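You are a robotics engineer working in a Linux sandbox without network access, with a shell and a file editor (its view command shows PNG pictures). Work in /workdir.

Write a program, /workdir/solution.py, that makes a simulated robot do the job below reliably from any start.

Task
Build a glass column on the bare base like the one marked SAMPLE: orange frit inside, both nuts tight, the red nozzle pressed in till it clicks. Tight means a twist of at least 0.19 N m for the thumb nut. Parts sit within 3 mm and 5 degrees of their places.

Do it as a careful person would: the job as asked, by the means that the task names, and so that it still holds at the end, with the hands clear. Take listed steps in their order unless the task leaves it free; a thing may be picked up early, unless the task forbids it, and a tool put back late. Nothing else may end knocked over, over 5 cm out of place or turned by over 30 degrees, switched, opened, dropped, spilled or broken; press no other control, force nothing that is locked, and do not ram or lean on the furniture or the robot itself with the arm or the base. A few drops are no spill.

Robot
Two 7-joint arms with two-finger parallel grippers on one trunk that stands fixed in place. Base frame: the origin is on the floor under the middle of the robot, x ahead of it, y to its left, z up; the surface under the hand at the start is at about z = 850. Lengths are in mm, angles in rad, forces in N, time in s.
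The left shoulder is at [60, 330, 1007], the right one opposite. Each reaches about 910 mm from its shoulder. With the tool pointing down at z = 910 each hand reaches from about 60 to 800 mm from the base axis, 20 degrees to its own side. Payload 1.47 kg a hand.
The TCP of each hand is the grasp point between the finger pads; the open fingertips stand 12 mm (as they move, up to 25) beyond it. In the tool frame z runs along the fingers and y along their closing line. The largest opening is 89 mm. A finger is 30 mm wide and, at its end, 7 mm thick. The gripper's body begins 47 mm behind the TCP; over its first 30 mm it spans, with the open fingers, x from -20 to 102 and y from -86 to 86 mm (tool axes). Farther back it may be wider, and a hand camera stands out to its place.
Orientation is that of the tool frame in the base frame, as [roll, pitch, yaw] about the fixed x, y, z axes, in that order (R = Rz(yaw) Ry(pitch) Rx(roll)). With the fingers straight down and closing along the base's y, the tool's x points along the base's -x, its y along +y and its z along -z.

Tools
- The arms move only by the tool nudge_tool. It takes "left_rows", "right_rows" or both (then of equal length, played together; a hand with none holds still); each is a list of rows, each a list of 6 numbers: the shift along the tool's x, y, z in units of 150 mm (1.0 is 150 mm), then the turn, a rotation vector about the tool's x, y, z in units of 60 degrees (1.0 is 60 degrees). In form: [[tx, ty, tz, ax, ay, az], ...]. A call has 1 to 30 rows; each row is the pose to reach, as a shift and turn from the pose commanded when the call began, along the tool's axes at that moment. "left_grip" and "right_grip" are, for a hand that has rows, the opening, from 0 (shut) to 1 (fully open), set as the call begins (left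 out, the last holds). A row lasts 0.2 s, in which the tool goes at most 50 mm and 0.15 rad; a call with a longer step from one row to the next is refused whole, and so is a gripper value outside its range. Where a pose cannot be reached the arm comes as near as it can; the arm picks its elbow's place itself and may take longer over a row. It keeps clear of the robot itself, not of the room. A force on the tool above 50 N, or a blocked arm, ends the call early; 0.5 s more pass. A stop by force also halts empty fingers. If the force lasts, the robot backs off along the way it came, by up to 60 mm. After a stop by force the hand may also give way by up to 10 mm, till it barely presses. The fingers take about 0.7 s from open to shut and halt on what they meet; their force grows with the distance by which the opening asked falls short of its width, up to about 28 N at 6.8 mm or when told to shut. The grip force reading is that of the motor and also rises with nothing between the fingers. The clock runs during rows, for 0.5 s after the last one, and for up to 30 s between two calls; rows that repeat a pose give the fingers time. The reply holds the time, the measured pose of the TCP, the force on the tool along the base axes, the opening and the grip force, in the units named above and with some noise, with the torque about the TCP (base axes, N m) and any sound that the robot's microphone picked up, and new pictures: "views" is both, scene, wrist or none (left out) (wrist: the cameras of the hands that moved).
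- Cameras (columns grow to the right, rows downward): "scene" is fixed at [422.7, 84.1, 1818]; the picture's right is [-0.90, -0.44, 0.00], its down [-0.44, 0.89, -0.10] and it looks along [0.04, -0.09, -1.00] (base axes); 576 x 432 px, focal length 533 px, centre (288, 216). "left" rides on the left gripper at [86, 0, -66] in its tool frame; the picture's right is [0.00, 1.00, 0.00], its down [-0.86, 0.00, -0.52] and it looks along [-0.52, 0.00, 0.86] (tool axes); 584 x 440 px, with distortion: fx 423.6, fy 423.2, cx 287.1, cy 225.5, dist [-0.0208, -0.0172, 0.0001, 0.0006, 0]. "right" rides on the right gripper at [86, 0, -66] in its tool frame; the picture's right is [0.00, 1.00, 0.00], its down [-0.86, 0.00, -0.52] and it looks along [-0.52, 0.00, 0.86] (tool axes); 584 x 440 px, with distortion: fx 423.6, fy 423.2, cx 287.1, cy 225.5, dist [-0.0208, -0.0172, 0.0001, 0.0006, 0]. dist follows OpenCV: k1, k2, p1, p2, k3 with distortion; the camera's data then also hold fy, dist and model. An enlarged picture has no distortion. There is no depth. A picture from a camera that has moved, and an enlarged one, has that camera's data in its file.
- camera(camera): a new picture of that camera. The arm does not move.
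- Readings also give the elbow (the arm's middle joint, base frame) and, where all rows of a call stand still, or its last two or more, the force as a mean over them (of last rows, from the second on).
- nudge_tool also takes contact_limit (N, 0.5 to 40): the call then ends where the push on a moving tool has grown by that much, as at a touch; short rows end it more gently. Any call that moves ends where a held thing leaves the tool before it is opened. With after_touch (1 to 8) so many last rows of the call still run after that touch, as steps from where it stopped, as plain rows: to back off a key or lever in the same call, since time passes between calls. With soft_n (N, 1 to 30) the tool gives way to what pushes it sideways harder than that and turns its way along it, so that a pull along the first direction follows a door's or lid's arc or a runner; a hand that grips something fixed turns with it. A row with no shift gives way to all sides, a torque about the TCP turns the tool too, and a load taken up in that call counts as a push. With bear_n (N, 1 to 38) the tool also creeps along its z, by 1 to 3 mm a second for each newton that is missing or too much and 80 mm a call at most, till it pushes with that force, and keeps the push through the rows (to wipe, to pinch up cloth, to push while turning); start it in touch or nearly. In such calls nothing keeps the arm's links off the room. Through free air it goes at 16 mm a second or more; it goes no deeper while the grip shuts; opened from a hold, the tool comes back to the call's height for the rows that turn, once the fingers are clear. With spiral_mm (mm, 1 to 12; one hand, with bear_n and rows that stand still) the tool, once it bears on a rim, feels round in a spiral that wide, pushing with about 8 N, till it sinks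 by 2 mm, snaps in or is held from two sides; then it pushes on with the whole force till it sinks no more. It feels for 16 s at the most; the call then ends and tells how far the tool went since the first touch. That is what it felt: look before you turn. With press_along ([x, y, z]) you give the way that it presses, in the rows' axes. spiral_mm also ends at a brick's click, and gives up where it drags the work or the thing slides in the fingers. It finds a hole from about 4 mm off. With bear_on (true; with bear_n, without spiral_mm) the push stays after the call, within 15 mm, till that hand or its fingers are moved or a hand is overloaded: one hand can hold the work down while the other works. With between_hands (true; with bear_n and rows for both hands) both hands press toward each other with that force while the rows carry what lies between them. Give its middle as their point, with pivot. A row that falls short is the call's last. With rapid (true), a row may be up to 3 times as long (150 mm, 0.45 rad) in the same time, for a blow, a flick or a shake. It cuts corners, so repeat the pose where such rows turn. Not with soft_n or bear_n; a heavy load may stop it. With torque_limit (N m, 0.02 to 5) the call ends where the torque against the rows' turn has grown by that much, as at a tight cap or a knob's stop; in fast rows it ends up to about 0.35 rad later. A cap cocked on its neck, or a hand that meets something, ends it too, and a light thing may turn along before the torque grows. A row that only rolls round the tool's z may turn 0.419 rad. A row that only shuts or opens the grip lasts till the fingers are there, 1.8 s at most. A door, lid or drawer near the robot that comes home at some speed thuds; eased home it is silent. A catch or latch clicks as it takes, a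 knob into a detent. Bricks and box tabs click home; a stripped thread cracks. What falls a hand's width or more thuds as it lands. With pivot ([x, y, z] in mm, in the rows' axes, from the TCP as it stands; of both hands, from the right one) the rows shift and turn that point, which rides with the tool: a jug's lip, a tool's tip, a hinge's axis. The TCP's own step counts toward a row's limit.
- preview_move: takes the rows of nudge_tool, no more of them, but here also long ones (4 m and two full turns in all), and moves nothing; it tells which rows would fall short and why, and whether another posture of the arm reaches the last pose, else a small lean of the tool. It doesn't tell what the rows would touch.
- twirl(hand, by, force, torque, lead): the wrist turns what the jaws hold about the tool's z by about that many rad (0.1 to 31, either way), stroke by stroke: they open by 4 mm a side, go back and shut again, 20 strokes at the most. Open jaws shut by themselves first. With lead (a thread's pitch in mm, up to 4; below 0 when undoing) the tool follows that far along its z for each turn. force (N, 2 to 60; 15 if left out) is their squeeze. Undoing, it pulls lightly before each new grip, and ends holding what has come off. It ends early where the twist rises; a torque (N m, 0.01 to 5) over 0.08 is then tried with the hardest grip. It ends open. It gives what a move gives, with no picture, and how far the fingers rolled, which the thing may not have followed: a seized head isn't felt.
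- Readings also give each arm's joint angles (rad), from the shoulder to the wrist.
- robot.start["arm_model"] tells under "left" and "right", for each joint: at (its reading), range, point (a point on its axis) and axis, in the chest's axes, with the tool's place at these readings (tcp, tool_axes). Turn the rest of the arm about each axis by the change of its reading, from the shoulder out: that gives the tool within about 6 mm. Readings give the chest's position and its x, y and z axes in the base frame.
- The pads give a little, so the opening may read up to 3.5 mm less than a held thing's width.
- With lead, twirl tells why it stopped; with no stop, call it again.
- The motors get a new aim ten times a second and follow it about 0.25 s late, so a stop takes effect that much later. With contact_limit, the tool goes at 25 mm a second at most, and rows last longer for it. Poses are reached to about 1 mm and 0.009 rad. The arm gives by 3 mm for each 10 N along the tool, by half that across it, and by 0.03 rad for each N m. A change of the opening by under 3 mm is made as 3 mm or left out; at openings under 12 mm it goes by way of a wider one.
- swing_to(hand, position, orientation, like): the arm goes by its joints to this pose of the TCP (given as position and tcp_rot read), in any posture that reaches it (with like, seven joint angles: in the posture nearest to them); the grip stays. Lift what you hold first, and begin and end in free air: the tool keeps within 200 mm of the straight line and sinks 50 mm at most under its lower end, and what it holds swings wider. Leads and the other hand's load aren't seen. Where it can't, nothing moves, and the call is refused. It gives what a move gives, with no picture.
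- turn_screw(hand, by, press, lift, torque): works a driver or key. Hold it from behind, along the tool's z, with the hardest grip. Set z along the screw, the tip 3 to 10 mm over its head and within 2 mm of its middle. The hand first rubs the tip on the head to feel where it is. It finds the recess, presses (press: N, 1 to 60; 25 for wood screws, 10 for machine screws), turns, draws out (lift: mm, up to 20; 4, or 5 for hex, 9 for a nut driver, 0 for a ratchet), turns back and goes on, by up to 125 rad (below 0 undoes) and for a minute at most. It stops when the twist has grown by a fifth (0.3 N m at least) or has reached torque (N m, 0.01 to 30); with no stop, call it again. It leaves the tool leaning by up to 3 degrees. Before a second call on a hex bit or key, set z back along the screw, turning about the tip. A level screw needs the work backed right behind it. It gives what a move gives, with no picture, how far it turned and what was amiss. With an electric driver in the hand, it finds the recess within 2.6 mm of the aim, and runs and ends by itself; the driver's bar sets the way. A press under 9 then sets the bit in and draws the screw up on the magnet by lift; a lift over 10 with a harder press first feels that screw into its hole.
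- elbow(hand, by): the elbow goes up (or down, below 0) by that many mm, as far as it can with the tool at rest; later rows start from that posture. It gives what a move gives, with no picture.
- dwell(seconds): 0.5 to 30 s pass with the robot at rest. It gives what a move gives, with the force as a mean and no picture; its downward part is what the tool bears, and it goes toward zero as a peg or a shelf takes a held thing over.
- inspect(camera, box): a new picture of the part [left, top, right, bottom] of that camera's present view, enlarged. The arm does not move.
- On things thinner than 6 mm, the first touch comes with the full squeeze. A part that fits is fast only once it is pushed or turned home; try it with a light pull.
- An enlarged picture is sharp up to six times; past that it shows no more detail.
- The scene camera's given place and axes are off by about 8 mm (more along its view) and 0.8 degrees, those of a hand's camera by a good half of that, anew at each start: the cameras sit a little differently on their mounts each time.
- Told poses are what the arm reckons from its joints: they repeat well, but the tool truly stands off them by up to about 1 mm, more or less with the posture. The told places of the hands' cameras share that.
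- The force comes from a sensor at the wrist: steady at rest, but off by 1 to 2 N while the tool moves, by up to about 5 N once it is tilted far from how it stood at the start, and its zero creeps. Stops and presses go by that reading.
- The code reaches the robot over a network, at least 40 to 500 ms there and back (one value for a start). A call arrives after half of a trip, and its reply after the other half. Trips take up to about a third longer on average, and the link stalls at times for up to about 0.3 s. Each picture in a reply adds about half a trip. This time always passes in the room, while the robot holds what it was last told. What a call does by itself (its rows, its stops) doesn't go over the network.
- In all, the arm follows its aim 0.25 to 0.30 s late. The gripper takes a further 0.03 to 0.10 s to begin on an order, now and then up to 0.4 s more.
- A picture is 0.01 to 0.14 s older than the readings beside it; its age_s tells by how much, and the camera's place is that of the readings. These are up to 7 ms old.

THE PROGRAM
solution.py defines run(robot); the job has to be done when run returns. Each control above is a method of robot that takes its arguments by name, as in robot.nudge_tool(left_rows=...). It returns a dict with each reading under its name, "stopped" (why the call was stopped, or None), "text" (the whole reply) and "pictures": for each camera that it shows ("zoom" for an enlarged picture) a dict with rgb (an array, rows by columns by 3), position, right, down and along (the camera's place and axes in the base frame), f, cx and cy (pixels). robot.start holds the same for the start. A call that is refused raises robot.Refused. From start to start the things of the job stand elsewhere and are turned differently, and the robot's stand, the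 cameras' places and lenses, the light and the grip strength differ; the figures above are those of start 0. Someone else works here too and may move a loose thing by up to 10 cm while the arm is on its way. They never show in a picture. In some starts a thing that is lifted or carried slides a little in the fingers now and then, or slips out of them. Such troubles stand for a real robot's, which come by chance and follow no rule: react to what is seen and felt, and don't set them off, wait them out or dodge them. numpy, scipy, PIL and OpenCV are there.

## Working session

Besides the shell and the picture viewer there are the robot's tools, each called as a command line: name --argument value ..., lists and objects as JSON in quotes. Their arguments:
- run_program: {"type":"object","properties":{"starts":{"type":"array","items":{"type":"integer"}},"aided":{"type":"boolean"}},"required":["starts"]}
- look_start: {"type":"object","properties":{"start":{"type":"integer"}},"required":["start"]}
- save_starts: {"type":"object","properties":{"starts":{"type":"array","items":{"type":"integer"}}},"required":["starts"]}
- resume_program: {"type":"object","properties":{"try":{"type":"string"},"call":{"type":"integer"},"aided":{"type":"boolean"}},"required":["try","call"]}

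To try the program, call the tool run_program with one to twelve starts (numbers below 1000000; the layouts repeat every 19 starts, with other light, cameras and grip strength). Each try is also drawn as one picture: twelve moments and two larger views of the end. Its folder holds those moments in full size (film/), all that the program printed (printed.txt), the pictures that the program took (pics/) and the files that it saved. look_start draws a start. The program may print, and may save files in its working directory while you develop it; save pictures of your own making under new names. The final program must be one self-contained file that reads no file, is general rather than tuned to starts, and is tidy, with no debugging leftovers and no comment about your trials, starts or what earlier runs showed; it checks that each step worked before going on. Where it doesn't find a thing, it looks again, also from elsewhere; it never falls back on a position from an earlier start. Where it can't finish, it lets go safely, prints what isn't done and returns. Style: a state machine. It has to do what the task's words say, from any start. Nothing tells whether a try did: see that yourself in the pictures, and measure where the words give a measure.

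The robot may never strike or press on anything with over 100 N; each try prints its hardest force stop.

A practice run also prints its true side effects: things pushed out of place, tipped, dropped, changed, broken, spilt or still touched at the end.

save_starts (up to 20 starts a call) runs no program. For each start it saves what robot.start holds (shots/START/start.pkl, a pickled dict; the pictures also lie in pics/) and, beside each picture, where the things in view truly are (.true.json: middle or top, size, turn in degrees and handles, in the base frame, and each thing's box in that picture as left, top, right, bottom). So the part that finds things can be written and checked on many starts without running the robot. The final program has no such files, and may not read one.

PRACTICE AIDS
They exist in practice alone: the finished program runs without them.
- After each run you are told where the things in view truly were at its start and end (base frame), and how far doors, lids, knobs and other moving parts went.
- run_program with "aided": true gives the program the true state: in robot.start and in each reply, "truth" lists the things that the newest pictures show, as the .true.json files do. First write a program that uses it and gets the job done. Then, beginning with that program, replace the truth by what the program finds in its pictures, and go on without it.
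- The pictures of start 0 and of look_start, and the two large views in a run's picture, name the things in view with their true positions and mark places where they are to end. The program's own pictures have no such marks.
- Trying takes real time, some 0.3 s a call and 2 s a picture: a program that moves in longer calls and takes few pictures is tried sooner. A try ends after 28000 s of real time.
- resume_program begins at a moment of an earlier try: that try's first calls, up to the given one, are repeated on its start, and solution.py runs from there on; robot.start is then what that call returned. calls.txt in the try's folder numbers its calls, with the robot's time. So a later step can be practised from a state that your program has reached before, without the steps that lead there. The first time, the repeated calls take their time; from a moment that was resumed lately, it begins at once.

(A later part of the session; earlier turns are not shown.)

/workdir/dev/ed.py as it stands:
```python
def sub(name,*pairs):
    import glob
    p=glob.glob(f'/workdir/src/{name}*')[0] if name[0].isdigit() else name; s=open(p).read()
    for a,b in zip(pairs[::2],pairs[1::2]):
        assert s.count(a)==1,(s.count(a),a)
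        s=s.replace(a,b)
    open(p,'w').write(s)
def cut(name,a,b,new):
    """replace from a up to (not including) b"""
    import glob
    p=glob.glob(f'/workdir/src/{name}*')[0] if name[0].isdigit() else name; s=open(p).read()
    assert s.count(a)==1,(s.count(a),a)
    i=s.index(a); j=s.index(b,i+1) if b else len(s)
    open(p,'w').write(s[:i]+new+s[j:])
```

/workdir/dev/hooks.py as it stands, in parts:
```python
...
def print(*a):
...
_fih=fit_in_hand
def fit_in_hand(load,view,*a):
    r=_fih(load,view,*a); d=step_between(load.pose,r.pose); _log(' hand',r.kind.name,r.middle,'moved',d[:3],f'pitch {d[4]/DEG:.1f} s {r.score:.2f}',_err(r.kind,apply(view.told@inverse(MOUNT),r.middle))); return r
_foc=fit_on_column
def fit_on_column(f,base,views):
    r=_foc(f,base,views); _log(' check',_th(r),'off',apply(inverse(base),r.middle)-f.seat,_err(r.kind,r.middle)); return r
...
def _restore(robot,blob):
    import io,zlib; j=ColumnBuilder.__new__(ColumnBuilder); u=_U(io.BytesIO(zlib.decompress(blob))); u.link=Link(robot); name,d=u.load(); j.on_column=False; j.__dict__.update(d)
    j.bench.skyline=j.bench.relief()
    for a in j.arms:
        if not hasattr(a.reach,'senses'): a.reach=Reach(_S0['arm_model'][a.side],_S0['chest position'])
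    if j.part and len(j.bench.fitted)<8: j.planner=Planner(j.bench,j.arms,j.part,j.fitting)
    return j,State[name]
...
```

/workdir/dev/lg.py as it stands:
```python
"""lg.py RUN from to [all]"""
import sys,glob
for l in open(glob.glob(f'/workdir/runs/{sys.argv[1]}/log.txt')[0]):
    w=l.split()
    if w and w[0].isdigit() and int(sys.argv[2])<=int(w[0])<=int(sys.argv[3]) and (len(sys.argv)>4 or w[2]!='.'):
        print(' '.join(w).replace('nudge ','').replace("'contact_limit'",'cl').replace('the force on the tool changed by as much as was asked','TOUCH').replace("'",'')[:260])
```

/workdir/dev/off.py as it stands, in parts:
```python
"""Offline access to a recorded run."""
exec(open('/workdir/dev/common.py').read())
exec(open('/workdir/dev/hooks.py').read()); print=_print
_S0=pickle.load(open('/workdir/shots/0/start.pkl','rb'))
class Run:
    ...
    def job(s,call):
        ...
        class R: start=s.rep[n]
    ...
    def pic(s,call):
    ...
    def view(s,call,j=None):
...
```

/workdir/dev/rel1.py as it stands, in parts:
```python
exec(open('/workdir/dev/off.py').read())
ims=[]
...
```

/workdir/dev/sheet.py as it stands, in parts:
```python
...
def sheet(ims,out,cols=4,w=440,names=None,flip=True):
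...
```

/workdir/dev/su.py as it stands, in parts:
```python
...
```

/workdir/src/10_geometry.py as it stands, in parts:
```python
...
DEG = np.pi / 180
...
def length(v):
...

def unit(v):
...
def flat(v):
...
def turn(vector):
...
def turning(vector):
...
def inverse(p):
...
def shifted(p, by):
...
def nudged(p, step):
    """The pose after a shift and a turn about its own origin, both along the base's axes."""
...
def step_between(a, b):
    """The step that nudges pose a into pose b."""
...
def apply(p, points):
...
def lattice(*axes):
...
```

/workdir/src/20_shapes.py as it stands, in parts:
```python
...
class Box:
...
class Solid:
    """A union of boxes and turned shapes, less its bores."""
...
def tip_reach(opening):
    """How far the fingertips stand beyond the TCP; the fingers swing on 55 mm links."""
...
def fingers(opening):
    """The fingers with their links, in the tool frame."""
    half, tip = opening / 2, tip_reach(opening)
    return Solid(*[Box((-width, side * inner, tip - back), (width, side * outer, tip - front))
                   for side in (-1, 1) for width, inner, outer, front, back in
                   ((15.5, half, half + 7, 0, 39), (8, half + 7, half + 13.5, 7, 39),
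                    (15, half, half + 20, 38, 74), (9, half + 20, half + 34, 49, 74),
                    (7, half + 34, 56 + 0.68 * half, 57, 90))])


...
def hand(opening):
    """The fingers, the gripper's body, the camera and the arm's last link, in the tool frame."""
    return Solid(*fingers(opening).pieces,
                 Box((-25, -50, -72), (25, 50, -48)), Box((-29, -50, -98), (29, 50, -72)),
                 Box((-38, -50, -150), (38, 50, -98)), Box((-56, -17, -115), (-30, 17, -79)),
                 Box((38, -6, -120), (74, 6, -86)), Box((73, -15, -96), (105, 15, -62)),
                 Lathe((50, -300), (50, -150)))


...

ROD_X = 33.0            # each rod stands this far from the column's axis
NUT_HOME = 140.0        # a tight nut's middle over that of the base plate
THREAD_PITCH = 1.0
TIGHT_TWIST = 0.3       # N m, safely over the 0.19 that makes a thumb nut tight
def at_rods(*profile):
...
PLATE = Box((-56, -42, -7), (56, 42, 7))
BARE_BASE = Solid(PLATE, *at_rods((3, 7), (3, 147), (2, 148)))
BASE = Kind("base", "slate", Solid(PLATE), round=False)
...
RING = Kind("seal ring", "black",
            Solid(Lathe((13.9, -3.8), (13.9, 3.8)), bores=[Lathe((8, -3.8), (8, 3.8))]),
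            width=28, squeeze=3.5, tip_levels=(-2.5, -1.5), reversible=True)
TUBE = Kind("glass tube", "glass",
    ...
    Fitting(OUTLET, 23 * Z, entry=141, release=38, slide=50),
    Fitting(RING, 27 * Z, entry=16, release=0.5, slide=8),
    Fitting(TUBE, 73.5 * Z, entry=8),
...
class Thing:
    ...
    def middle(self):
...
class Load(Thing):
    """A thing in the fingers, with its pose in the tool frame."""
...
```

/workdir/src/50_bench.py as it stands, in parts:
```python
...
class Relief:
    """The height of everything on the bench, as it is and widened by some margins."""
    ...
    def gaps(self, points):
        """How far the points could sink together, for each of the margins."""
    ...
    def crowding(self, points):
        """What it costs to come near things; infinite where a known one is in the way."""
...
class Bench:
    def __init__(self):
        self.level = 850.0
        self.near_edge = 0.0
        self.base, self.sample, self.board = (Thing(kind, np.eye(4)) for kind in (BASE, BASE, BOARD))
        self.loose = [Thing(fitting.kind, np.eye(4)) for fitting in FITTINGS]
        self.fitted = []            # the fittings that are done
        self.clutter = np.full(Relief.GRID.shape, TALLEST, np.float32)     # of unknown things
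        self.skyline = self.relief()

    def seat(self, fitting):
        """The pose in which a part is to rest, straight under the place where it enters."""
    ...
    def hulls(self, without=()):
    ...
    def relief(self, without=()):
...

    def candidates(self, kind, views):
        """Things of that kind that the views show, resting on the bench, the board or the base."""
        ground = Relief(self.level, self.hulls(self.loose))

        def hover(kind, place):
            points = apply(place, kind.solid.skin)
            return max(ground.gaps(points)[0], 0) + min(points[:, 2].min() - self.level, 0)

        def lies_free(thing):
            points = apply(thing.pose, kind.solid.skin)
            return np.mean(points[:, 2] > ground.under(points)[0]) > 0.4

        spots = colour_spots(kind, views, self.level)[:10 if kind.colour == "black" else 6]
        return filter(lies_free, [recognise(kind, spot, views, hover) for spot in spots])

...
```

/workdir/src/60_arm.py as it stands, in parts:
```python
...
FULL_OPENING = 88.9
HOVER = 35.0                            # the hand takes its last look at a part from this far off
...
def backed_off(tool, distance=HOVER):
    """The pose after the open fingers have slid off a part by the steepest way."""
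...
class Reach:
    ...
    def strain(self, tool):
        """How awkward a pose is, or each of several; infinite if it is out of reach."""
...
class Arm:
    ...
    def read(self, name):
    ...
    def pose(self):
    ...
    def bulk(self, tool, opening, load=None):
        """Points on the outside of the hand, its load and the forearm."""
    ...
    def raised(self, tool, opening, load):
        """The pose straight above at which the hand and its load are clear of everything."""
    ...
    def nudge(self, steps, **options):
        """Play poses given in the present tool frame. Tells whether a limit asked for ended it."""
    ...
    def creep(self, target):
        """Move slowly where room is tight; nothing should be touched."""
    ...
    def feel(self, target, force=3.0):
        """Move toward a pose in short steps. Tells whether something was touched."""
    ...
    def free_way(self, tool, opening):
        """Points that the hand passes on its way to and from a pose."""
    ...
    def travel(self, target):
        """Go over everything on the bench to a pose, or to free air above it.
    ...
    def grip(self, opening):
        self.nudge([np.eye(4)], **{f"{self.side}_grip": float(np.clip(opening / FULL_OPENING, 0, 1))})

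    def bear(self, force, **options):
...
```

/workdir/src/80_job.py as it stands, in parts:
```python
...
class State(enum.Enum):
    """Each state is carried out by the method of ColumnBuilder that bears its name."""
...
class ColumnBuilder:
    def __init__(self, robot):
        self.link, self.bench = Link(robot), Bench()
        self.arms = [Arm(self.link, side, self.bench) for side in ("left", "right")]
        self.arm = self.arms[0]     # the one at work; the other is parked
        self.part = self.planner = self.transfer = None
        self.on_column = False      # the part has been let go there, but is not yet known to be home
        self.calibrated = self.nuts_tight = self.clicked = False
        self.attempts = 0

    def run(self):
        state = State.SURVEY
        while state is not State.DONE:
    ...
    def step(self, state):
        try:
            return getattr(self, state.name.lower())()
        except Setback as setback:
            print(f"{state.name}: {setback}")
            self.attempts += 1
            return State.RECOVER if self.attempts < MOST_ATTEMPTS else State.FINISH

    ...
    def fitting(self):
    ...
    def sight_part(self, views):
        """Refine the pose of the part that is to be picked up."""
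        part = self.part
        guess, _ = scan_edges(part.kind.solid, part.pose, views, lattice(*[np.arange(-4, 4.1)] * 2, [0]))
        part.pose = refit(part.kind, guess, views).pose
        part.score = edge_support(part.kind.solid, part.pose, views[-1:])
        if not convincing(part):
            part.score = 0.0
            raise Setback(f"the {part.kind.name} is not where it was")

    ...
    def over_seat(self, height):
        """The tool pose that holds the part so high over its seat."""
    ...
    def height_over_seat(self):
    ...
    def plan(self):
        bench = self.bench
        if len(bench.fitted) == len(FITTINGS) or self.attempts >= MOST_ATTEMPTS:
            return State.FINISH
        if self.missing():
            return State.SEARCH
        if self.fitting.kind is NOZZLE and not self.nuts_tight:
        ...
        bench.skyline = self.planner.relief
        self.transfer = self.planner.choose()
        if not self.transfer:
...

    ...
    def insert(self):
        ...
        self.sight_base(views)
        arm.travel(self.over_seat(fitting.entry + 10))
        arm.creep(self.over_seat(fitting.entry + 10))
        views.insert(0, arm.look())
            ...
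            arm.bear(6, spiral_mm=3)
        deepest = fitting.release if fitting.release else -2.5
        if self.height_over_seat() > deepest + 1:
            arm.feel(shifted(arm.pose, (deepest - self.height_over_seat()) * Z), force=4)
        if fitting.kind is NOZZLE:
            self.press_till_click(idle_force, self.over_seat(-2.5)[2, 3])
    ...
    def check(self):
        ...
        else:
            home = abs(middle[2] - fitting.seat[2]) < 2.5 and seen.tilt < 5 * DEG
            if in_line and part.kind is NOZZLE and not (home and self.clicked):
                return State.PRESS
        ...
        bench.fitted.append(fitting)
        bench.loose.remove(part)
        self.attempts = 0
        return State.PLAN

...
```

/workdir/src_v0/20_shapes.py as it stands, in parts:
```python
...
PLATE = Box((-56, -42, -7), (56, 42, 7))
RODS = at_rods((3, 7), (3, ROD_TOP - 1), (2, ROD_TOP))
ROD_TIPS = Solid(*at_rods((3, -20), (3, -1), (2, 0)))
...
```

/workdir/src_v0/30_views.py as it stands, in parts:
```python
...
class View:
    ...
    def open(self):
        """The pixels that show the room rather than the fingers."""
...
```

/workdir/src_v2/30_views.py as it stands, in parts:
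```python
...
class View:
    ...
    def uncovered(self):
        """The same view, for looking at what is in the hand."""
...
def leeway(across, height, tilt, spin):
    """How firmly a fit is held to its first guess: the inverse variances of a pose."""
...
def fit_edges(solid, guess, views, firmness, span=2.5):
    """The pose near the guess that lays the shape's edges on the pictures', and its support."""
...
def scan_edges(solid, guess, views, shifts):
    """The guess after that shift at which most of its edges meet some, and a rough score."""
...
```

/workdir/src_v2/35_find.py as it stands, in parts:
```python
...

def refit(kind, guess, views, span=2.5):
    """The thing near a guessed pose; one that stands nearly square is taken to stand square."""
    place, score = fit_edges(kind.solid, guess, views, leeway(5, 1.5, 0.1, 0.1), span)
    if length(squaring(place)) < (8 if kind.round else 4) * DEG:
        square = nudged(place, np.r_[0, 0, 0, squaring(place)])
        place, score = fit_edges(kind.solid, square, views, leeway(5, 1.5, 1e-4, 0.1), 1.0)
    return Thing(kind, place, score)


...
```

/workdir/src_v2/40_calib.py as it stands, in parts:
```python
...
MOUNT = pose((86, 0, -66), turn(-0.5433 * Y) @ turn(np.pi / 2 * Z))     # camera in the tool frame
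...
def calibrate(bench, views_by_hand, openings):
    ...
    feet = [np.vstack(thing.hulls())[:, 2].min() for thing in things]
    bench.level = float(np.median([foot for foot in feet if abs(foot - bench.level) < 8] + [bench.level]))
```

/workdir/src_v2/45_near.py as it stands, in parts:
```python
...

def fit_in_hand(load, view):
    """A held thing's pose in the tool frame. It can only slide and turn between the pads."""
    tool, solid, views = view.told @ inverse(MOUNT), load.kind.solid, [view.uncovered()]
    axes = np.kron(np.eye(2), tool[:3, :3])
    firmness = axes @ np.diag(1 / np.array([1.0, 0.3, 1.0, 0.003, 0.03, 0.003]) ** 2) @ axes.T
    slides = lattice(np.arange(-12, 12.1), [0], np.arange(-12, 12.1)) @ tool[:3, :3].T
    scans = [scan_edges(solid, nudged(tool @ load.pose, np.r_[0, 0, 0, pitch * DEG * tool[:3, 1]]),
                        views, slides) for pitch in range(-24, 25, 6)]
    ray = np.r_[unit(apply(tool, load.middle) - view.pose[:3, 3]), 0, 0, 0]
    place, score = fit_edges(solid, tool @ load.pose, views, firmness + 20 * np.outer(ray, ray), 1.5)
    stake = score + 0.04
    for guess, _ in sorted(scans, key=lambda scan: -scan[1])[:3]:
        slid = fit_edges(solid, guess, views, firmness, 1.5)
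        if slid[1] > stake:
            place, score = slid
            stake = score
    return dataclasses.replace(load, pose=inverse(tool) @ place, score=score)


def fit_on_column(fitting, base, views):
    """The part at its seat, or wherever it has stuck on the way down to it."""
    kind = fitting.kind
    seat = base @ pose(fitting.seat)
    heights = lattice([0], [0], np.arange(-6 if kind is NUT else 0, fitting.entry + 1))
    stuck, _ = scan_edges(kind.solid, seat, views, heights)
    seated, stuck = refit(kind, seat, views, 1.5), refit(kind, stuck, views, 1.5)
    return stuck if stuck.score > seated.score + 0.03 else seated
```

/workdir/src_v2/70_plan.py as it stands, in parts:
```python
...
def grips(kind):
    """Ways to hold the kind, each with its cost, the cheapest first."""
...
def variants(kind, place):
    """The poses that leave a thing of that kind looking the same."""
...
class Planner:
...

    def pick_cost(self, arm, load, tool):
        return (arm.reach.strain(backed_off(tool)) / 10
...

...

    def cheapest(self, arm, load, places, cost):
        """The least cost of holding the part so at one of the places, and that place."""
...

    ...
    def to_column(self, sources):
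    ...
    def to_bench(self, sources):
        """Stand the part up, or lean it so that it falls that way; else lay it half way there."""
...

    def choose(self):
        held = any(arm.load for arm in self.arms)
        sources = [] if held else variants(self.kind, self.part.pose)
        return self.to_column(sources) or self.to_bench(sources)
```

View /workdir/v/a.png

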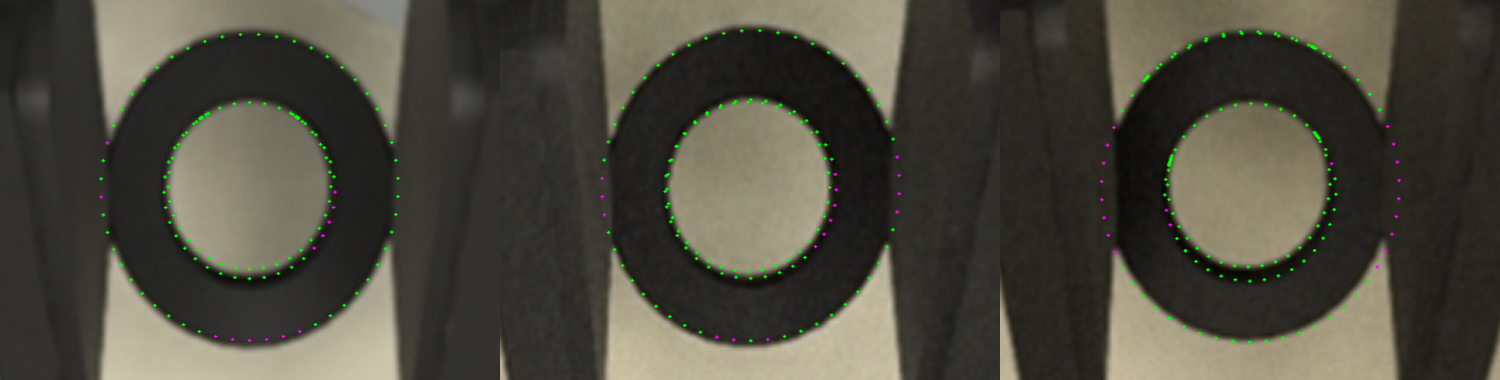

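```bash
cd /workdir && python3 - <<'EOF'
import sys; sys.path.insert(0,'/workdir/dev')
from ed import *
cut('45','def fit_in_hand','def fit_on_column','''def fit_in_hand(load, view):
    """A held thing's pose in the tool frame. It can only slide and turn between the pads.

    One picture hardly tells its distance, so a slide is taken to be as nearly plumb as may be.
    """
    tool, solid, views = view.told @ inverse(MOUNT), load.kind.solid, [view.uncovered()]
    held, closing, axes = tool @ load.pose, tool[:3, 1], np.kron(np.eye(2), tool[:3, :3])
    firmness = axes @ np.diag(1 / np.array([1.0, 0.3, 1.0, 0.003, 0.03, 0.003]) ** 2) @ axes.T
    pinch = apply(inverse(load.pose), np.clip(load.middle, -10, (10, 0, tip_reach(load.width) - 5)))

    def ray(place):
        return unit(place[:3, 3] - view.pose[:3, 3])

    def fit(guess):
        depth = np.r_[ray(guess), 0, 0, 0]
        return fit_edges(solid, guess, views, firmness + 20 * np.outer(depth, depth), 1.5)

    def likelihood(place, score):
        slide = apply(place, pinch) - apply(held, pinch)
        return score - 0.04 * length(flat(slide)) - 0.3 * abs(slide @ ray(held)) / solid.radius

    slides = lattice(np.arange(-14, 14.1, 0.5), (-5, 0, 5)) @ [np.cross(ray(held), closing), ray(held)]
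    scans = sorted((scan_edges(solid, nudged(held, np.r_[0, 0, 0, pitch * DEG * closing]), views, slides)
                    for pitch in range(-24, 25, 6)), key=lambda scan: -scan[1])
    kept = fit(held)
    seen, _ = max([kept] + [fit(guess) for guess, _ in scans[:3]], key=lambda fit: fit[1])
    slid = max((fit(shifted(seen, depth * ray(seen))) for depth in range(-10, 11)),
               key=lambda fit: likelihood(*fit))
    place, score = slid if likelihood(*slid) > likelihood(*kept) + 0.03 else kept
    return dataclasses.replace(load, pose=inverse(tool) @ place, score=score)


''')
EOF
cat > dev/fih.py <<'EOF'
exec(open('/workdir/dev/off.py').read())
import re
t0=time.time();N=0
for f in sorted(glob.glob('/workdir/runs/%s/log.txt'%sys.argv[1])):
    r=Run(f.split('/')[-2]); prev=None
    for l in open(f):
        w=l.split()
        if len(w)>3 and w[2]=='hand':
            n=int(w[0]); v=[np.array(x.split(),float) for x in re.findall(r'\[([^\]]*)\]',l)]
            if len(v)<3 or abs(v[2]).max()>20: continue
            big=abs(v[1]).max()>1.2
            if not big and n%3: continue
            try: j=r.job(n)
            except Exception as e: break
            if not j.arm.load: continue
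            L=j.arm.load; pitch=float(w[w.index('pitch')+1])*DEG*(n in r.snaps)
            L=Load(L.kind,pose(v[0]-v[1],turn(-pitch*Y)@L.pose[:3,:3]),width=L.kind.width); view=r.view(n,j); R=_fih(L,view); d=step_between(L.pose,R.pose); N+=1
            e=v[2]+(view.told@inverse(MOUNT))[:3,:3]@(R.middle-v[0])
            if big or abs(d[:3]).max()>1: print(f.split('/')[-2],n,L.kind.name,'old',v[1][[0,2]],v[2],'new',d[[0,2]].round(1),round(d[4]/DEG,1),e.round(1),round(R.score,2))
print(N,time.time()-t0)
EOF
python3 dev/fih.py '02[45]*'
cat > /tmp/r2.py <<'EOF'
exec(open('/workdir/dev/common.py').read())
for c,L in grips(RING):
    u=L.pose[:3,2]; p=round(np.arctan2(u[0],-u[2])/DEG)
    if c<7.2 and p in(0,20,35,50,60,75,-35,-50) and abs(c-3*abs(p*DEG)-2*(p!=0)-(p<0))<.1:
        o=[]
        for sp in range(0,91,15):
            P=apply(pose(27*Z)@turning(sp*DEG*Z)@inverse(L.pose),hand(31).skin); P=P[P[:,2]<149]; o.append(np.hypot(abs(P[:,0])-33,P[:,1]).min()-3)
        print(p,round(c,1),np.round(o,1))
EOF
python3 /tmp/r2.py
```

```text
024_start6 53 outlet block old [0.3 6.1] [ 1.   0.1 -0.3] new [0.2 6.2] -0.6 [ 0.9  0.  -0.4] 0.69
024_start6 82 seal ring old [-4.1  4.1] [ 0.8 -1.5 -5.2] new [-2.7  3. ] -0.2 [ 0.9 -1.5 -3.4] 0.71
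024_start6 181 inlet block old [-0.   1.9] [-0.2  0.6 -1. ] new [0.2 1.7] -0.0 [ 0.   0.7 -0.8] 0.81
024_start6 208 thumb nut old [-2.6  2.7] [ 0.5 -0.4 -2.8] new [-0.6  0.8] 0.5 [ 1.1 -1.4 -0.4] 0.59
024_start7 53 outlet block old [-0.3  2.6] [-0.6 -1.1 -1. ] new [-0.3  2.6] -0.7 [-0.6 -1.1 -1. ] 0.67
025_start12 112 outlet block old [-0.   1.8] [ 0.2  0.7 -0.2] new [0.1 1.7] -0.3 [ 0.1  0.8 -0.1] 0.66
025_start13 86 seal ring old [-2.9  2.8] [-0.3  1.  -4.6] new [-0.6  0.9] -0.2 [-0.3  1.  -1.6] 0.74
025_start14 227 outlet block old [0.1 2.1] [-0.8 -0.6  0.1] new [0.3 1.9] -1.1 [-0.6 -0.7  0.3] 0.76
025_start4 88 seal ring old [-2.8  2.7] [ 1.9 -0.6 -3.9] new [0.2 0.3] -0.0 [ 1.9 -0.5 -0. ] 0.71
025_start4 453 nozzle old [-2.   1.8] [-2.2 -3.3 -0.5] new [-0.2 -0.1] 0.3 [-0.3 -2.   0.7] 0.64
025_start6 54 outlet block old [-0.   1.9] [ 0.1  0.8 -0.3] new [0.1 1.8] -0.0 [ 0.2  0.8 -0.2] 0.72
025_start7 121 seal ring old [-3.8  3.2] [ 0.5 -0.7 -8.7] new [-0.1 -0. ] 0.0 [ 0.4 -0.6 -3.8] 0.71
025_start7 232 seal ring old [0.2 4.2] [ 1.  -6.  -8.1] new [0.5 0.5] -0.2 [ 0.1 -2.6 -6.9] 0.4
025_start7 236 seal ring old [ 8.  -8.9] [0.7 0.1 1.1] new [0.1 0.1] 0.0 [  0.3  -4.3 -10. ] 0.47
025_start7 293 seal ring old [-4.6  4. ] [-4.  -1.7 -2.3] new [-0.2 -0.2] -0.3 [0.8 0.5 0.7] 0.55
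025_start7 338 seal ring old [0.3 2.2] [ 1.6 -0.1 -1.5] new [1.2 1.3] 5.7 [ 1.5  0.5 -0.4] 0.72
56 21.174846649169922
0 0.0 [-1.  -1.  -1.5 -1.1 -1.4 -1.9 -1.5]
20 3.0 [-1.  -1.3 -2.  -2.5 -2.5 -2.6 -2. ]
35 3.8 [-1.  -1.5 -2.  -2.7 -2.1 -2.1 -1.3]
50 4.6 [-0.9 -1.5 -2.  -2.5 -2.5 -2.1  1. ]
-35 4.8 [-1.1 -1.6 -2.5 -2.7 -2.1 -2.1 -1.3]
60 5.1 [-2.6 -1.7 -2.  -2.7 -2.5 -0.1  1. ]
-50 5.6 [-1.1 -1.5 -2.  -2.5 -2.5 -2.1  1. ]
75 5.9 [12.5  4.  -2.  -2.1 -2.5 -0.1  1. ]
```

```bash
cd /workdir && python3 dev/lg.py 025_start12 150 162 a | cut -c1-170; cat > /tmp/r3.py <<'EOF'
exec(open('/workdir/dev/off.py').read())
r=Run('025_start12'); j=r.job(161); b=j.bench
for n in (159,160,161):
    d=r.rep[n]; s=j.arm.side; T=pose(d[s+'_position'],Rotation.from_euler('xyz',d[s+'_tcp_rot']).as_matrix())
    print(n,[apply(inverse(T)@b.base.pose,(x,0,148)) for x in(-33,33)],(inverse(b.base.pose)@T)[:3,2])
print(b.base.score)
sheet([r.pic(n)[1]['rgb'] for n in (158,)]+[np.array(Image.open(sorted(glob.glob('runs/025_start12/film/*'))[k]).convert('RGB')) for k in (8,9)],'v/a.png',3,520,flip=False)
EOF
python3 /tmp/r3.py
```

```text
150 402 . l 1 {views: wrist} p [489.5, -18.1, 911.6] F [0.5, -0.3, -0.2] Mz -0.02 w 25.2 1.4 {e, trunk or arm so far: 55 N, stops so far: 2}
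150 402 hand seal ring [-11.7 -0.1 24.7] moved [ 0.1 -0.1 0.1] pitch -0.0 s 0.77 err [ 2.2 -0.3 -0.2] ttilt 0
150 402 PLAN 1
150 402 plan left seal ring direct pitch 55 [-11.7 -0.1 24.7]
150 402 INSERT 1
151 406 . l 17 p [478.5, -159.0, 1051.2] F [0.9, -0.1, -0.4] Mz -0.1 w 25.2 1.4 {e, trunk or arm so far: 55 N, stops so far: 2}
152 407 . l 1 {views: wrist} p [478.5, -158.9, 1051.2] F [0.8, -0.3, -0.5] Mz -0.08 w 25.2 2.5 {e, trunk or arm so far: 55 N, stops so far: 2}
153 409 . l 8 p [389.3, -164.6, 1052.5] F [0.9, -0.5, -0.6] Mz -0.09 w 25.2 1.7 {e, trunk or arm so far: 55 N, stops so far: 2}
154 410 . l 1 {views: wrist} p [389.6, -164.6, 1052.7] F [0.7, -0.6, -0.6] Mz -0.06 w 25.2 1.9 {e, trunk or arm so far: 55 N, stops so far: 2}
154 410 hand seal ring [-11.8 -0.1 24.7] moved [-0. -0. -0.] pitch 0.1 s 0.76 err [ 1.8 -0.3 0.1] ttilt 0
154 410 base 2 base [ 439. -176.8 856.8] tilt 0.0 s 0.46 yaw -72.3 err [ 2. -0.8 -0.2] ttilt 0
155 413 . l 8 p [437.3, -162.9, 1050.2] F [1.0, -0.3, -0.6] Mz -0.1 w 25.2 1.8 {e, trunk or arm so far: 55 N, stops so far: 2}
156 418 . l 12 {cl: 5} p [436.9, -162.7, 955.5] F [0.8, -0.3, -0.5] Mz -0.07 w 25.2 1.8 row 11 (left hand): TOUCH {e, trunk or arm so far: 55 N, stops so far: 2}
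156 418 !! INSERT: the left hand was stopped in row 11 (left hand): TOUCH; the commanded pose now lies on the rows line, as far along as the tool got
156 418 RECOVER 1
157 421 . l 8 p [436.4, -162.8, 1051.8] F [0.8, -0.3, -0.8] Mz -0.08 w 25.2 1.9 {e, trunk or arm so far: 55 N, stops so far: 2}
158 422 . l 1 {views: wrist} p [436.5, -162.7, 1051.4] F [0.7, -0.5, -0.7] Mz -0.07 w 25.2 2.0 {e, trunk or arm so far: 55 N, stops so far: 2}
158 422 hand seal ring [-11.8 -0.1 24.7] moved [-0. -0. 0.] pitch 0.1 s 0.71 err [ 1.7 -0.6 0.7] ttilt 0
158 422 PLAN 1
158 422 plan left seal ring direct pitch 55 [-11.8 -0.1 24.7]
158 422 INSERT 1
159 424 . l 8 p [482.4, -161.4, 1051.5] F [0.9, -0.3, -0.5] Mz -0.1 w 25.2 2.2 {e, trunk or arm so far: 55 N, stops so far: 2}
160 425 . l 1 {views: wrist} p [482.4, -161.3, 1051.6] F [0.7, -0.3, -0.5] Mz -0.08 w 25.2 2.1 {e, trunk or arm so far: 55 N, stops so far: 2}
161 427 . l 8 p [391.9, -164.6, 1051.9] F [1.1, -0.2, -0.6] Mz -0.12 w 25.2 1.2 {e, trunk or arm so far: 55 N, stops so far: 2}
162 428 . l 1 {views: wrist} p [392.1, -164.7, 1052.1] F [0.9, -0.4, -0.7] Mz -0.1 w 25.2 2.4 {e, trunk or arm so far: 55 N, stops so far: 2}
162 428 hand seal ring [-11.8 -0.1 24.7] moved [-0. -0. 0.] pitch 0.0 s 0.76 err [ 2.1 -0.1 0.3] ttilt 0
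162 428 base 2 base [ 439. -176.6 856.9] tilt 0.0 s 0.48 yaw -72.3 err [ 2. -0.6 -0.1] ttilt 0
159 [array([-48.7,  52.7,  11.8]), array([-11.6,  35.9,  63.8])] [ 0.8 -0.2 -0.6]
160 [array([-48.7,  52.7,  12. ]), array([-11.7,  35.9,  63.9])] [ 0.8 -0.2 -0.6]
161 [array([-48.4, -38.1,  12.9]), array([-11.5, -55.3,  64.8])] [ 0.8 -0.2 -0.6]
0.4576789560212628
```

View /workdir/v/a.png

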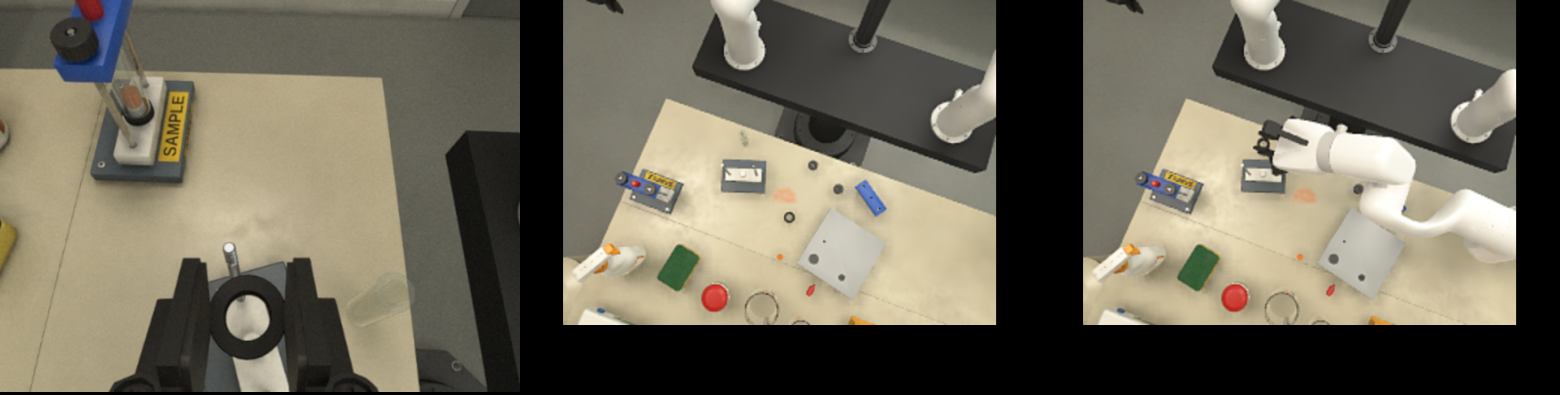

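```bash
cd /workdir && for f in runs/02[345]*/log.txt; do grep -B3 -E "^ *[0-9]+ +[0-9]+ +\..*(left the|held)" $f | grep -E "^ *[0-9]+ +[0-9]+ +\." | sed -E "s/ +/ /g; s/F \[.*\] Mz [-0-9.]+//; s/nudge//" | cut -c1-130 | sed "s/^/${f:5:11} /"; done; python3 - <<'EOF'
import pickle
r,_=pickle.load(open('/workdir/runs/025_start4/rec.pkl','rb'))
for n,a,k,d in r:
    if n==454: print(d['stopped'],{k:v for k,v in d.items() if not k.startswith(('left','right','chest','text','truth','pic'))})
EOF
python3 dev/su.py '025_start4' p
```

```text
025_start13  62 158 .  r 1 {'contact_limit': 5} p [603.7, -224.3, 1035.9]  w 32.0 27.3 
025_start13  63 159 .  r 1 {'contact_limit': 5} p [603.7, -224.3, 1035.9]  w 32.0 27.5 
025_start13  64 161 .  r 6 {'contact_limit': 3.0} p [604.6, -223.5, 1032.8]  w 32.0 26.9 row 4 (right hand): the force on the tool changed by 
025_start13  65 164 .  r 4 {'bear_n': 6, 'spiral_mm': 3} p [604.0, -223.5, 1012.8]  w 32.0 27.6 row 4 (right hand): it sank and bears again, o
025_start14  60 173 .  l 1 {'contact_limit': 5} p [604.8, 45.5, 902.3]  w 41.6 0.0 
025_start14  61 175 .  l 8 {'contact_limit': 3.0} p [604.9, 45.6, 891.9]  w 41.6 0.1 
025_start14  62 177 .  l 1 {'left_grip': 0.28} p [604.9, 45.6, 891.9]  w 23.2 22.2 
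025_start14  63 178 .  l 4 {'contact_limit': 5} p [604.6, 45.5, 896.1]  w 25.6 3.7 row 1 (left hand): the held thing left the tool 
025_start14 235 617 .  r 1 {'contact_limit': 5} p [517.2, -198.6, 1038.4]  w 32.0 27.1 
025_start14 236 618 .  r 7 {'contact_limit': 3.0} p [517.4, -198.8, 1035.7]  w 32.0 27.1 row 5 (right hand): the force on the tool changed by 
025_start14 237 624 .  r 4 {'bear_n': 6, 'spiral_mm': 3} p [516.7, -198.5, 1014.6]  w 32.0 27.1 row 4 (right hand): it sank and bears again, o
stopped in row 8 (left hand): the held thing left the tool; the commanded pose is now the measured one {'stopped': 'stopped in row 8 (left hand): the held thing left the tool; the commanded pose is now the measured one', 'clock': 1106.4, 'heard': 'thud', 'stopped in row 8 (left hand)': 'the held thing left the tool; the commanded pose is now the measured one'}
start4 1351 s: 39 right outlet block direct pitch 0 [ 0. -0. 12.6] | 53 right outlet block direct pitch 1 [-0.7 -0.1 12.8] | 75 right seal ring direct pitch 50 [-13.5 0. 22.7] | 88 right seal ring direct pitch 50 [-16.8 0.2 25.6] | 106 right glass tube direct pitch 0 [-0. 0. 39.9] | 116 right glass tube direct pitch 0 [-0.3 0. 39.7] | 134 left frit direct pitch 0 [-0. 0. 23.5] | 145 left frit direct pitch -0 [-0.2 -0. 23.9] | 162 left inlet block direct pitch 0 [-0. 0. 27.6] | 174 left inlet block direct pitch 0 [-0.1 0. 29.8] | 194 left thumb nut direct pitch 0 [-0. 0. 20.9] | 204 left thumb nut direct pitch -0 [ 0.4 0. 21.9] | 241 right thumb nut direct pitch 0 [-0. 0. 20.9] | 255 right thumb nut direct pitch 0 [ 0. 0.1 20.5]sed: -e expression #1, char 17: unknown option to 's'
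sed: -e expression #1, char 17: unknown option to 's'
sed: -e expression #1, char 17: unknown option to 's'
sed: -e expression #1, char 17: unknown option to 's'
sed: -e expression #1, char 17: unknown option to 's'
sed: -e expression #1, char 17: unknown option to 's'
sed: -e expression #1, char 17: unknown option to 's'
sed: -e expression #1, char 17: unknown option to 's'
sed: -e expression #1, char 17: unknown option to 's'
sed: -e expression #1, char 17: unknown option to 's'
sed: -e expression #1, char 17: unknown option to 's'
sed: -e expression #1, char 17: unknown option to 's'
```

```bash
cd /workdir && cat > dev/slips.py <<'EOF'
import pickle,glob,sys,numpy as np
for f in sorted(glob.glob(f'/workdir/runs/{sys.argv[1]}/rec.pkl')):
    r,_=pickle.load(open(f,'rb')); g=None
    for n,a,k,d in r:
        h=k.get('hand') or ('left' if 'left_rows' in k else 'right')
        if h+'_grip' in k: g=d
        if 'left the tool' in (d.get('stopped') or '') or 'thud' in str(d.get('heard')) and h+'_grip' not in k:
            print(f.split('/')[-2],n,a[:5],'w',g[h+'_grip_width'],'dt',round(d['clock']-g['clock'],1),'d',np.subtract(d[h+'_position'],g[h+'_position']).round(),d.get('heard'),bool(d['stopped']))
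EOF
python3 dev/slips.py '02[345]*'; python3 dev/lg.py 025_start14 55 68 a | cut -c1-150
```

```text
023_start3 93 nudge w 26.0 dt 30.3 d [ -55. -104.   38.] None True
023_start9 83 nudge w 22.9 dt 1.1 d [-0.  0.  3.] None True
024_start4 51 nudge w 31.9 dt 4.9 d [-54.  39. 191.] None True
024_start6 92 nudge w 26.0 dt 28.0 d [-219.  -36.   41.] None True
024_start6 209 nudge w 24.4 dt 6.9 d [-124.  -48.  201.] thud True
025_start14 63 nudge w 23.2 dt 0.9 d [-0. -0.  4.] None True
025_start14 75 nudge w 24.0 dt 7.2 d [ -8.  15. 152.] thud False
025_start14 117 nudge w 88.4 dt 3.2 d [216.  14. -18.] thud False
025_start3 119 nudge w 88.4 dt 2.9 d [   5. -215.  -20.] thud False
025_start4 97 nudge w 25.3 dt 25.5 d [-14. 114.  45.] None True
025_start4 454 nudge w 14.1 dt 5.2 d [ -4. -14. 192.] thud True
025_start7 246 nudge w 27.6 dt 37.6 d [-156.  328.  254.] thud, thud True
025_start7 480 nudge w 24.9 dt 525.6 d [ 20.  20. 273.] thud True
025_start9 52 nudge w 88.9 dt 5.3 d [-209. -451.   81.] thud False
025_start9 98 nudge w 88.9 dt 3.7 d [ 83. 326. -18.] thud False
025_start9 113 nudge w 88.4 dt 4.1 d [-192.  319.   77.] thud False
55 163 . l 1 {left_grip: 0.47} p [605.0, 44.8, 1033.3] F [-0.1, 0.1, 0.5] Mz 0.0 w 41.6 0.1
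56 164 . l 1 {views: wrist} p [605.0, 44.8, 1033.3] F [-0.2, 0.2, 0.3] Mz 0.0 w 41.6 0.1
56 164 part seal ring [603.8 46.5 869.3] tilt 0.0 s 0.88 raw 0.88 err [-1.2 0.5 -0.7] ttilt 0
57 169 . l 11 {cl: 5} p [603.9, 46.4, 925.3] F [0.0, 0.1, 0.4] Mz 0.0 w 41.6 0.0
58 170 . l 1 {views: wrist} p [604.3, 46.4, 925.4] F [0.1, 0.3, 0.5] Mz 0.0 w 41.6 0.1
58 170 part seal ring [604.1 46.3 870.4] tilt 0.0 s 0.87 raw 0.87 err [-0.9 0.3 0.4] ttilt 0
59 172 . l 3 {cl: 5} p [605.0, 45.9, 902.4] F [0.1, 0.2, 0.6] Mz 0.01 w 41.6 0.1
60 173 . l 1 {cl: 5} p [604.8, 45.5, 902.3] F [0.1, 0.1, 0.5] Mz 0.0 w 41.6 0.0
61 175 . l 8 {cl: 3.0} p [604.9, 45.6, 891.9] F [-0.1, 0.0, 0.6] Mz 0.0 w 41.6 0.1
62 177 . l 1 {left_grip: 0.28} p [604.9, 45.6, 891.9] F [-0.2, 0.4, 0.5] Mz 0.01 w 23.2 22.2
63 178 . l 4 {cl: 5} p [604.6, 45.5, 896.1] F [-0.3, 0.0, 0.5] Mz 0.0 w 25.6 3.7 row 1 (left hand): the held thing left the tool
63 178 !! scatter the left hand was stopped in row 1 (left hand): the held thing left the tool; the commanded pose is now the measured one
64 182 . l 13 p [604.5, 45.7, 1047.7] F [-0.2, -0.1, 0.3] Mz 0.01 w 25.6 2.9
65 184 . l 8 p [454.7, 130.0, 1047.2] F [0.2, 0.0, 0.1] Mz 0.01 w 25.6 2.7
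66 185 . l 1 {left_grip: 0.43} p [455.0, 129.9, 1047.4] F [0.0, 0.1, 0.3] Mz 0.0 w 38.4 0.0 {heard: thud}
67 186 . l 1 {views: wrist} p [455.0, 129.9, 1047.4] F [-0.1, 0.1, 0.3] Mz 0.0 w 38.4 0.0
67 186 part glass tube [453.3 130.8 891.3] tilt 0.0 s 0.33 raw 0.33 err [-2.7 0.8 -0.7] ttilt 0
68 191 . l 9 {cl: 5} p [453.9, 129.9, 965.2] F [0.0, 0.2, 0.3] Mz 0.01 w 38.4 0.1
```

```bash
cd /workdir && cat > /tmp/e.py <<'EOF'
import sys; sys.path.insert(0,'/workdir/dev')
from ed import *
sub('20','''                   ((15.5, half, half + 7, 0, 39), (8, half + 7, half + 13.5, 7, 39),
                    (15, half, half + 20, 38, 74), (9, half + 20, half + 34, 49, 74),
                    (7, half + 34, 56 + 0.68 * half, 57, 90))])''','''                   ((15.5, half, half + 7, 0, 39), (8, half + 7, half + 10.5, 7, 22),
                    (8, half + 7, half + 13.5, 22, 39), (15, half, half + 20, 38, 74),
                    (9, half + 20, half + 34, 49, 74), (7, half + 34, 56 + 0.68 * half, 57, 90))])''',
'''    return Solid(*fingers(opening).pieces,
''','''    return Solid(*fingers(opening).pieces, Box((-15, -25, -48), (15, 25, -15)),
''','Box((38, -6, -120), (74, 6, -86))','Box((25, -12, -120), (74, 12, -86))',
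'width=28, squeeze=3.5','width=28, squeeze=2.7','entry=16, release=0.5, slide=8','entry=16, slide=8',
'''ROD_X = 33.0            # each rod stands this far from the column's axis
''','''ROD_X = 33.0            # each rod stands this far from the column's axis
ROD_TOP = 148.0         # over the middle of the base plate
''','at_rods((3, 7), (3, 147), (2, 148))','at_rods((3, 7), (3, ROD_TOP - 1), (2, ROD_TOP))')
sub('35','''def refit(kind, guess, views, span=2.5):''','''def refit(kind, guess, views, span=2.5, rise=1.5):''','leeway(5, 1.5, 0.1, 0.1)','leeway(5, rise, 0.1, 0.1)','leeway(5, 1.5, 1e-4, 0.1)','leeway(5, rise, 1e-4, 0.1)')
sub('40','''    bench.level = float(np.median([foot for foot in feet if abs(foot - bench.level) < 8] + [bench.level]))
''','''    off = np.median([foot - bench.level for foot in feet if abs(foot - bench.level) < 8] + [0])
    bench.level += float(off * off ** 2 / (off ** 2 + 6))       # a millimetre or two is mostly noise
''')
sub('50','''    def candidates(self, kind, views):
        """Things of that kind that the views show, resting on the bench, the board or the base."""
        ground = Relief(self.level, self.hulls(self.loose))
''','''    def ground(self):
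        """What a loose part can rest on."""
        return Relief(self.level, self.hulls(self.loose))

    def candidates(self, kind, views):
        """Things of that kind that the views show, resting on the bench, the board or the base."""
        ground = self.ground()
''','''        self.clutter = np.full(''','''        self.mishaps = []           # the tool poses at which something went wrong
        self.clutter = np.full(''')
sub('60','''        self.nudge([np.eye(4)], **{f"{self.side}_grip": float(np.clip(opening / FULL_OPENING, 0, 1))})
''','''        """Closing fingers overshoot, so they are given time to come to rest."""
        self.nudge([np.eye(4)] * (4 if opening < self.opening else 1),
                   **{f"{self.side}_grip": float(np.clip(opening / FULL_OPENING, 0, 1))})
''')
cut('70','    def pick_cost','    def cheapest','''    def wariness(self, tool):
        """What it costs to go about it in a way that has failed before."""
        misses = [step_between(mishap, tool) for mishap in self.bench.mishaps]
        return sum(4 * np.exp(-(length(miss[:2]) / 60) ** 2 - (length(miss[3:]) / 0.3) ** 2)
                   for miss in misses)

    def rod_room(self, points):
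        x, y, z = apply(inverse(self.bench.base.pose), points).T
        return np.hypot(abs(x) - ROD_X, y)[z < ROD_TOP + 1].min(initial=50) - 3

    def pick_cost(self, arm, load, tool):
        return (arm.reach.strain(backed_off(tool)) / 10 + self.wariness(tool)
                + self.relief.crowding(arm.free_way(tool, load.width + 5)))

    def set_down_cost(self, arm, load, tool):
        return self.pick_cost(arm, load, shifted(tool, 4 * Z) if arm.load else tool)

    def insert_cost(self, arm, load, tool):
        low = shifted(tool, (self.fitting.slide if arm.load else self.fitting.release) * Z)
        shut, opened = (arm.bulk(low, load.width + extra) for extra in (0, 6))
        if load.width != self.kind.width or self.relief.gaps(shut)[0] < 0:
            return np.inf
        return (arm.reach.strain(arm.raised(tool, load.width, load)) + self.wariness(tool)
                + 0.7 * max(4 - self.rod_room(opened), 0) + self.surroundings.crowding(opened))

''')
sub('70','''    def choose(self):
        held = any(arm.load for arm in self.arms)
        sources = [] if held else variants(self.kind, self.part.pose)
        return self.to_column(sources) or self.to_bench(sources)''','''    def choose(self, regrip=False):
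        held = any(arm.load for arm in self.arms)
        sources = [] if held else variants(self.kind, self.part.pose)
        return (regrip and self.to_bench(sources)) or self.to_column(sources) or self.to_bench(sources)''')
sub('80','''            self.attempts += 1
            return State.RECOVER''','''            self.bench.mishaps.append(self.arm.pose)
            self.attempts += 1
            return State.RECOVER''','''        self.attempts = 0

    def run''','''        self.attempts = 0
        self.insertions = 0         # tried with the present grip

    def run''','''self.planner.choose()''','''self.planner.choose(regrip=self.holding and self.insertions >= 2)''',
'''        part.score = 0.0
        arm.creep(shifted(arm.pose, HOVER * Z))''','''        part.score, self.insertions = 0.0, 0
        arm.creep(shifted(arm.pose, HOVER * Z))''',
'''        arm.travel(self.over_seat(fitting.entry + 10))
''','''        self.insertions += 1
        arm.travel(self.over_seat(fitting.entry + 10))
''','''        deepest = fitting.release if fitting.release else -2.5
        if self.height_over_seat() > deepest + 1:
            arm.feel(shifted(arm.pose, (deepest - self.height_over_seat()) * Z), force=4)
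''','''        for force in (4, 6):
            if self.height_over_seat() > fitting.release + 1.5:
                arm.feel(shifted(arm.pose, ((fitting.release or -2.5) - self.height_over_seat()) * Z), force)
''','''        part.pose = refit(part.kind, guess, views).pose
''','''        part.pose = refit(part.kind, guess, views).pose
        gap = self.bench.ground().gaps(apply(part.pose, part.kind.solid.skin))[0]
        if abs(gap) < 4:
            part.pose = refit(part.kind, shifted(part.pose, -gap * Z), views, rise=0.03).pose
''','''            home = abs(middle[2] - fitting.seat[2]) < 2.5 and seen.tilt < 5 * DEG
''','''            height = middle[2] - fitting.seat[2]
            home = abs(height) < 2.5 and seen.tilt < 5 * DEG
            home |= part.kind is RING and height < fitting.slide    # the tube takes it along
''','''        bench.loose.remove(part)
        self.attempts = 0''','''        bench.loose.remove(part)
        bench.mishaps, self.attempts = [], 0''')
sub('/workdir/dev/hooks.py','j.on_column=False;','j.on_column=False; j.insertions=0;','    j.bench.skyline=j.bench.relief()\n',"    j.bench.skyline=j.bench.relief(); j.bench.__dict__.setdefault('mishaps',[])\n")
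EOF
python3 /tmp/e.py && time python3 dev/plan1.py 025_start1 025_start12 2>&1 | cut -c1-150
```

```text
== 025_start1 [ 626.2 -186.6  857.2]
outlet   0 r col p0 (0,1) lean 0/0 1s
outlet  90 r tilt50 p180 (29,-3) lean 0/40 2s
outlet 122 r tilt50 p180 (29,-3) lean 32/40 3s
outlet 158 r tilt90 p110 (10,5) lean 48/20 > l tilt0 p50 (-12,4) lean 40/50 > r col p0 (0,1) lean 0/0 12s
seal r   0 r col p50 (-12,4) lean 50/50 4s
seal r  90 r tilt90 p90 (-10,5) lean 15/0 > l col p70 (-10,2) lean 20/70 33s
glass    0 r col p0 (0,5) lean 0/0 0s
glass   90 r col p75 (-11,5) lean 15/75 1s
frit     0 r col p0 (0,5) lean 0/0 0s
frit    90 l col p90 (-10,5) lean 0/90 2s
inlet    0 r col p35 (-11,3) lean 35/35 2s
inlet   39 l tilt50 p155 (-25,-15) lean 55/46 3s
inlet   90 r tilt50 p-155 (25,-15) lean 25/46 2s
inlet  180 r tilt90 p140 (10,5) lean 40/50 > l col p50 (-17,-1) lean 40/50 5s
thumb    0 r col p0 (0,5) lean 0/0 0s
thumb   43 r col p35 (-11,3) lean 8/35 1s
thumb   90 l col p75 (-11,5) lean 15/75 1s
thumb  180 r tilt90 p-110 (-10,2) lean 70/20 > l col p75 (-11,5) lean 15/75 18s
nozzle   0 r col p0 (0,5) lean 0/0 1s
nozzle  90 l col p90 (-10,5) lean 0/90 7s
== 025_start12 [ 437.1 -175.1  856.9]
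outlet   0 r col p0 (0,1) lean 0/0 0s
outlet  90 r tilt50 p180 (-29,-3) lean 0/40 3s
outlet 122 r tilt50 p155 (-25,-15) lean 40/46 3s
outlet 158 r tilt90 p140 (10,5) lean 18/50 > r tilt0 p70 (-10,5) lean 20/70 > r col p0 (0,1) lean 0/0 19s
seal r   0 r col p-40 (10,2) lean 40/40 20s
seal r  90 l tilt0 p60 (-10,2) lean 30/60 > r col p-40 (10,2) lean 40/40 44s
glass    0 r col p0 (0,5) lean 0/0 0s
glass   90 l col p75 (-11,5) lean 15/75 1s
frit     0 r col p0 (0,5) lean 0/0 0s
frit    90 l col p90 (-10,5) lean 0/90 2s
inlet    0 r col p0 (0,5) lean 0/0 0s
inlet   39 r col p0 (0,1) lean 39/0 0s
inlet   90 r tilt50 p180 (29,-3) lean 0/40 3s
inlet  180 r tilt90 p-125 (-10,5) lean 55/35 > r col p-20 (10,4) lean 70/20 9s
thumb    0 r col p0 (0,5) lean 0/0 0s
thumb   43 r col p20 (-12,1) lean 23/20 1s
thumb   90 l col p75 (-11,5) lean 15/75 1s
thumb  180 r tilt90 p-110 (-10,2) lean 70/20 > l col p75 (-11,5) lean 15/75 17s
nozzle   0 l col p-95 (10,5) lean 5/95 4s
nozzle  90 l col p-95 (10,2) lean 16/95 5s
real	3m50.509s
user	3m50.216s
sys	0m0.383s
```

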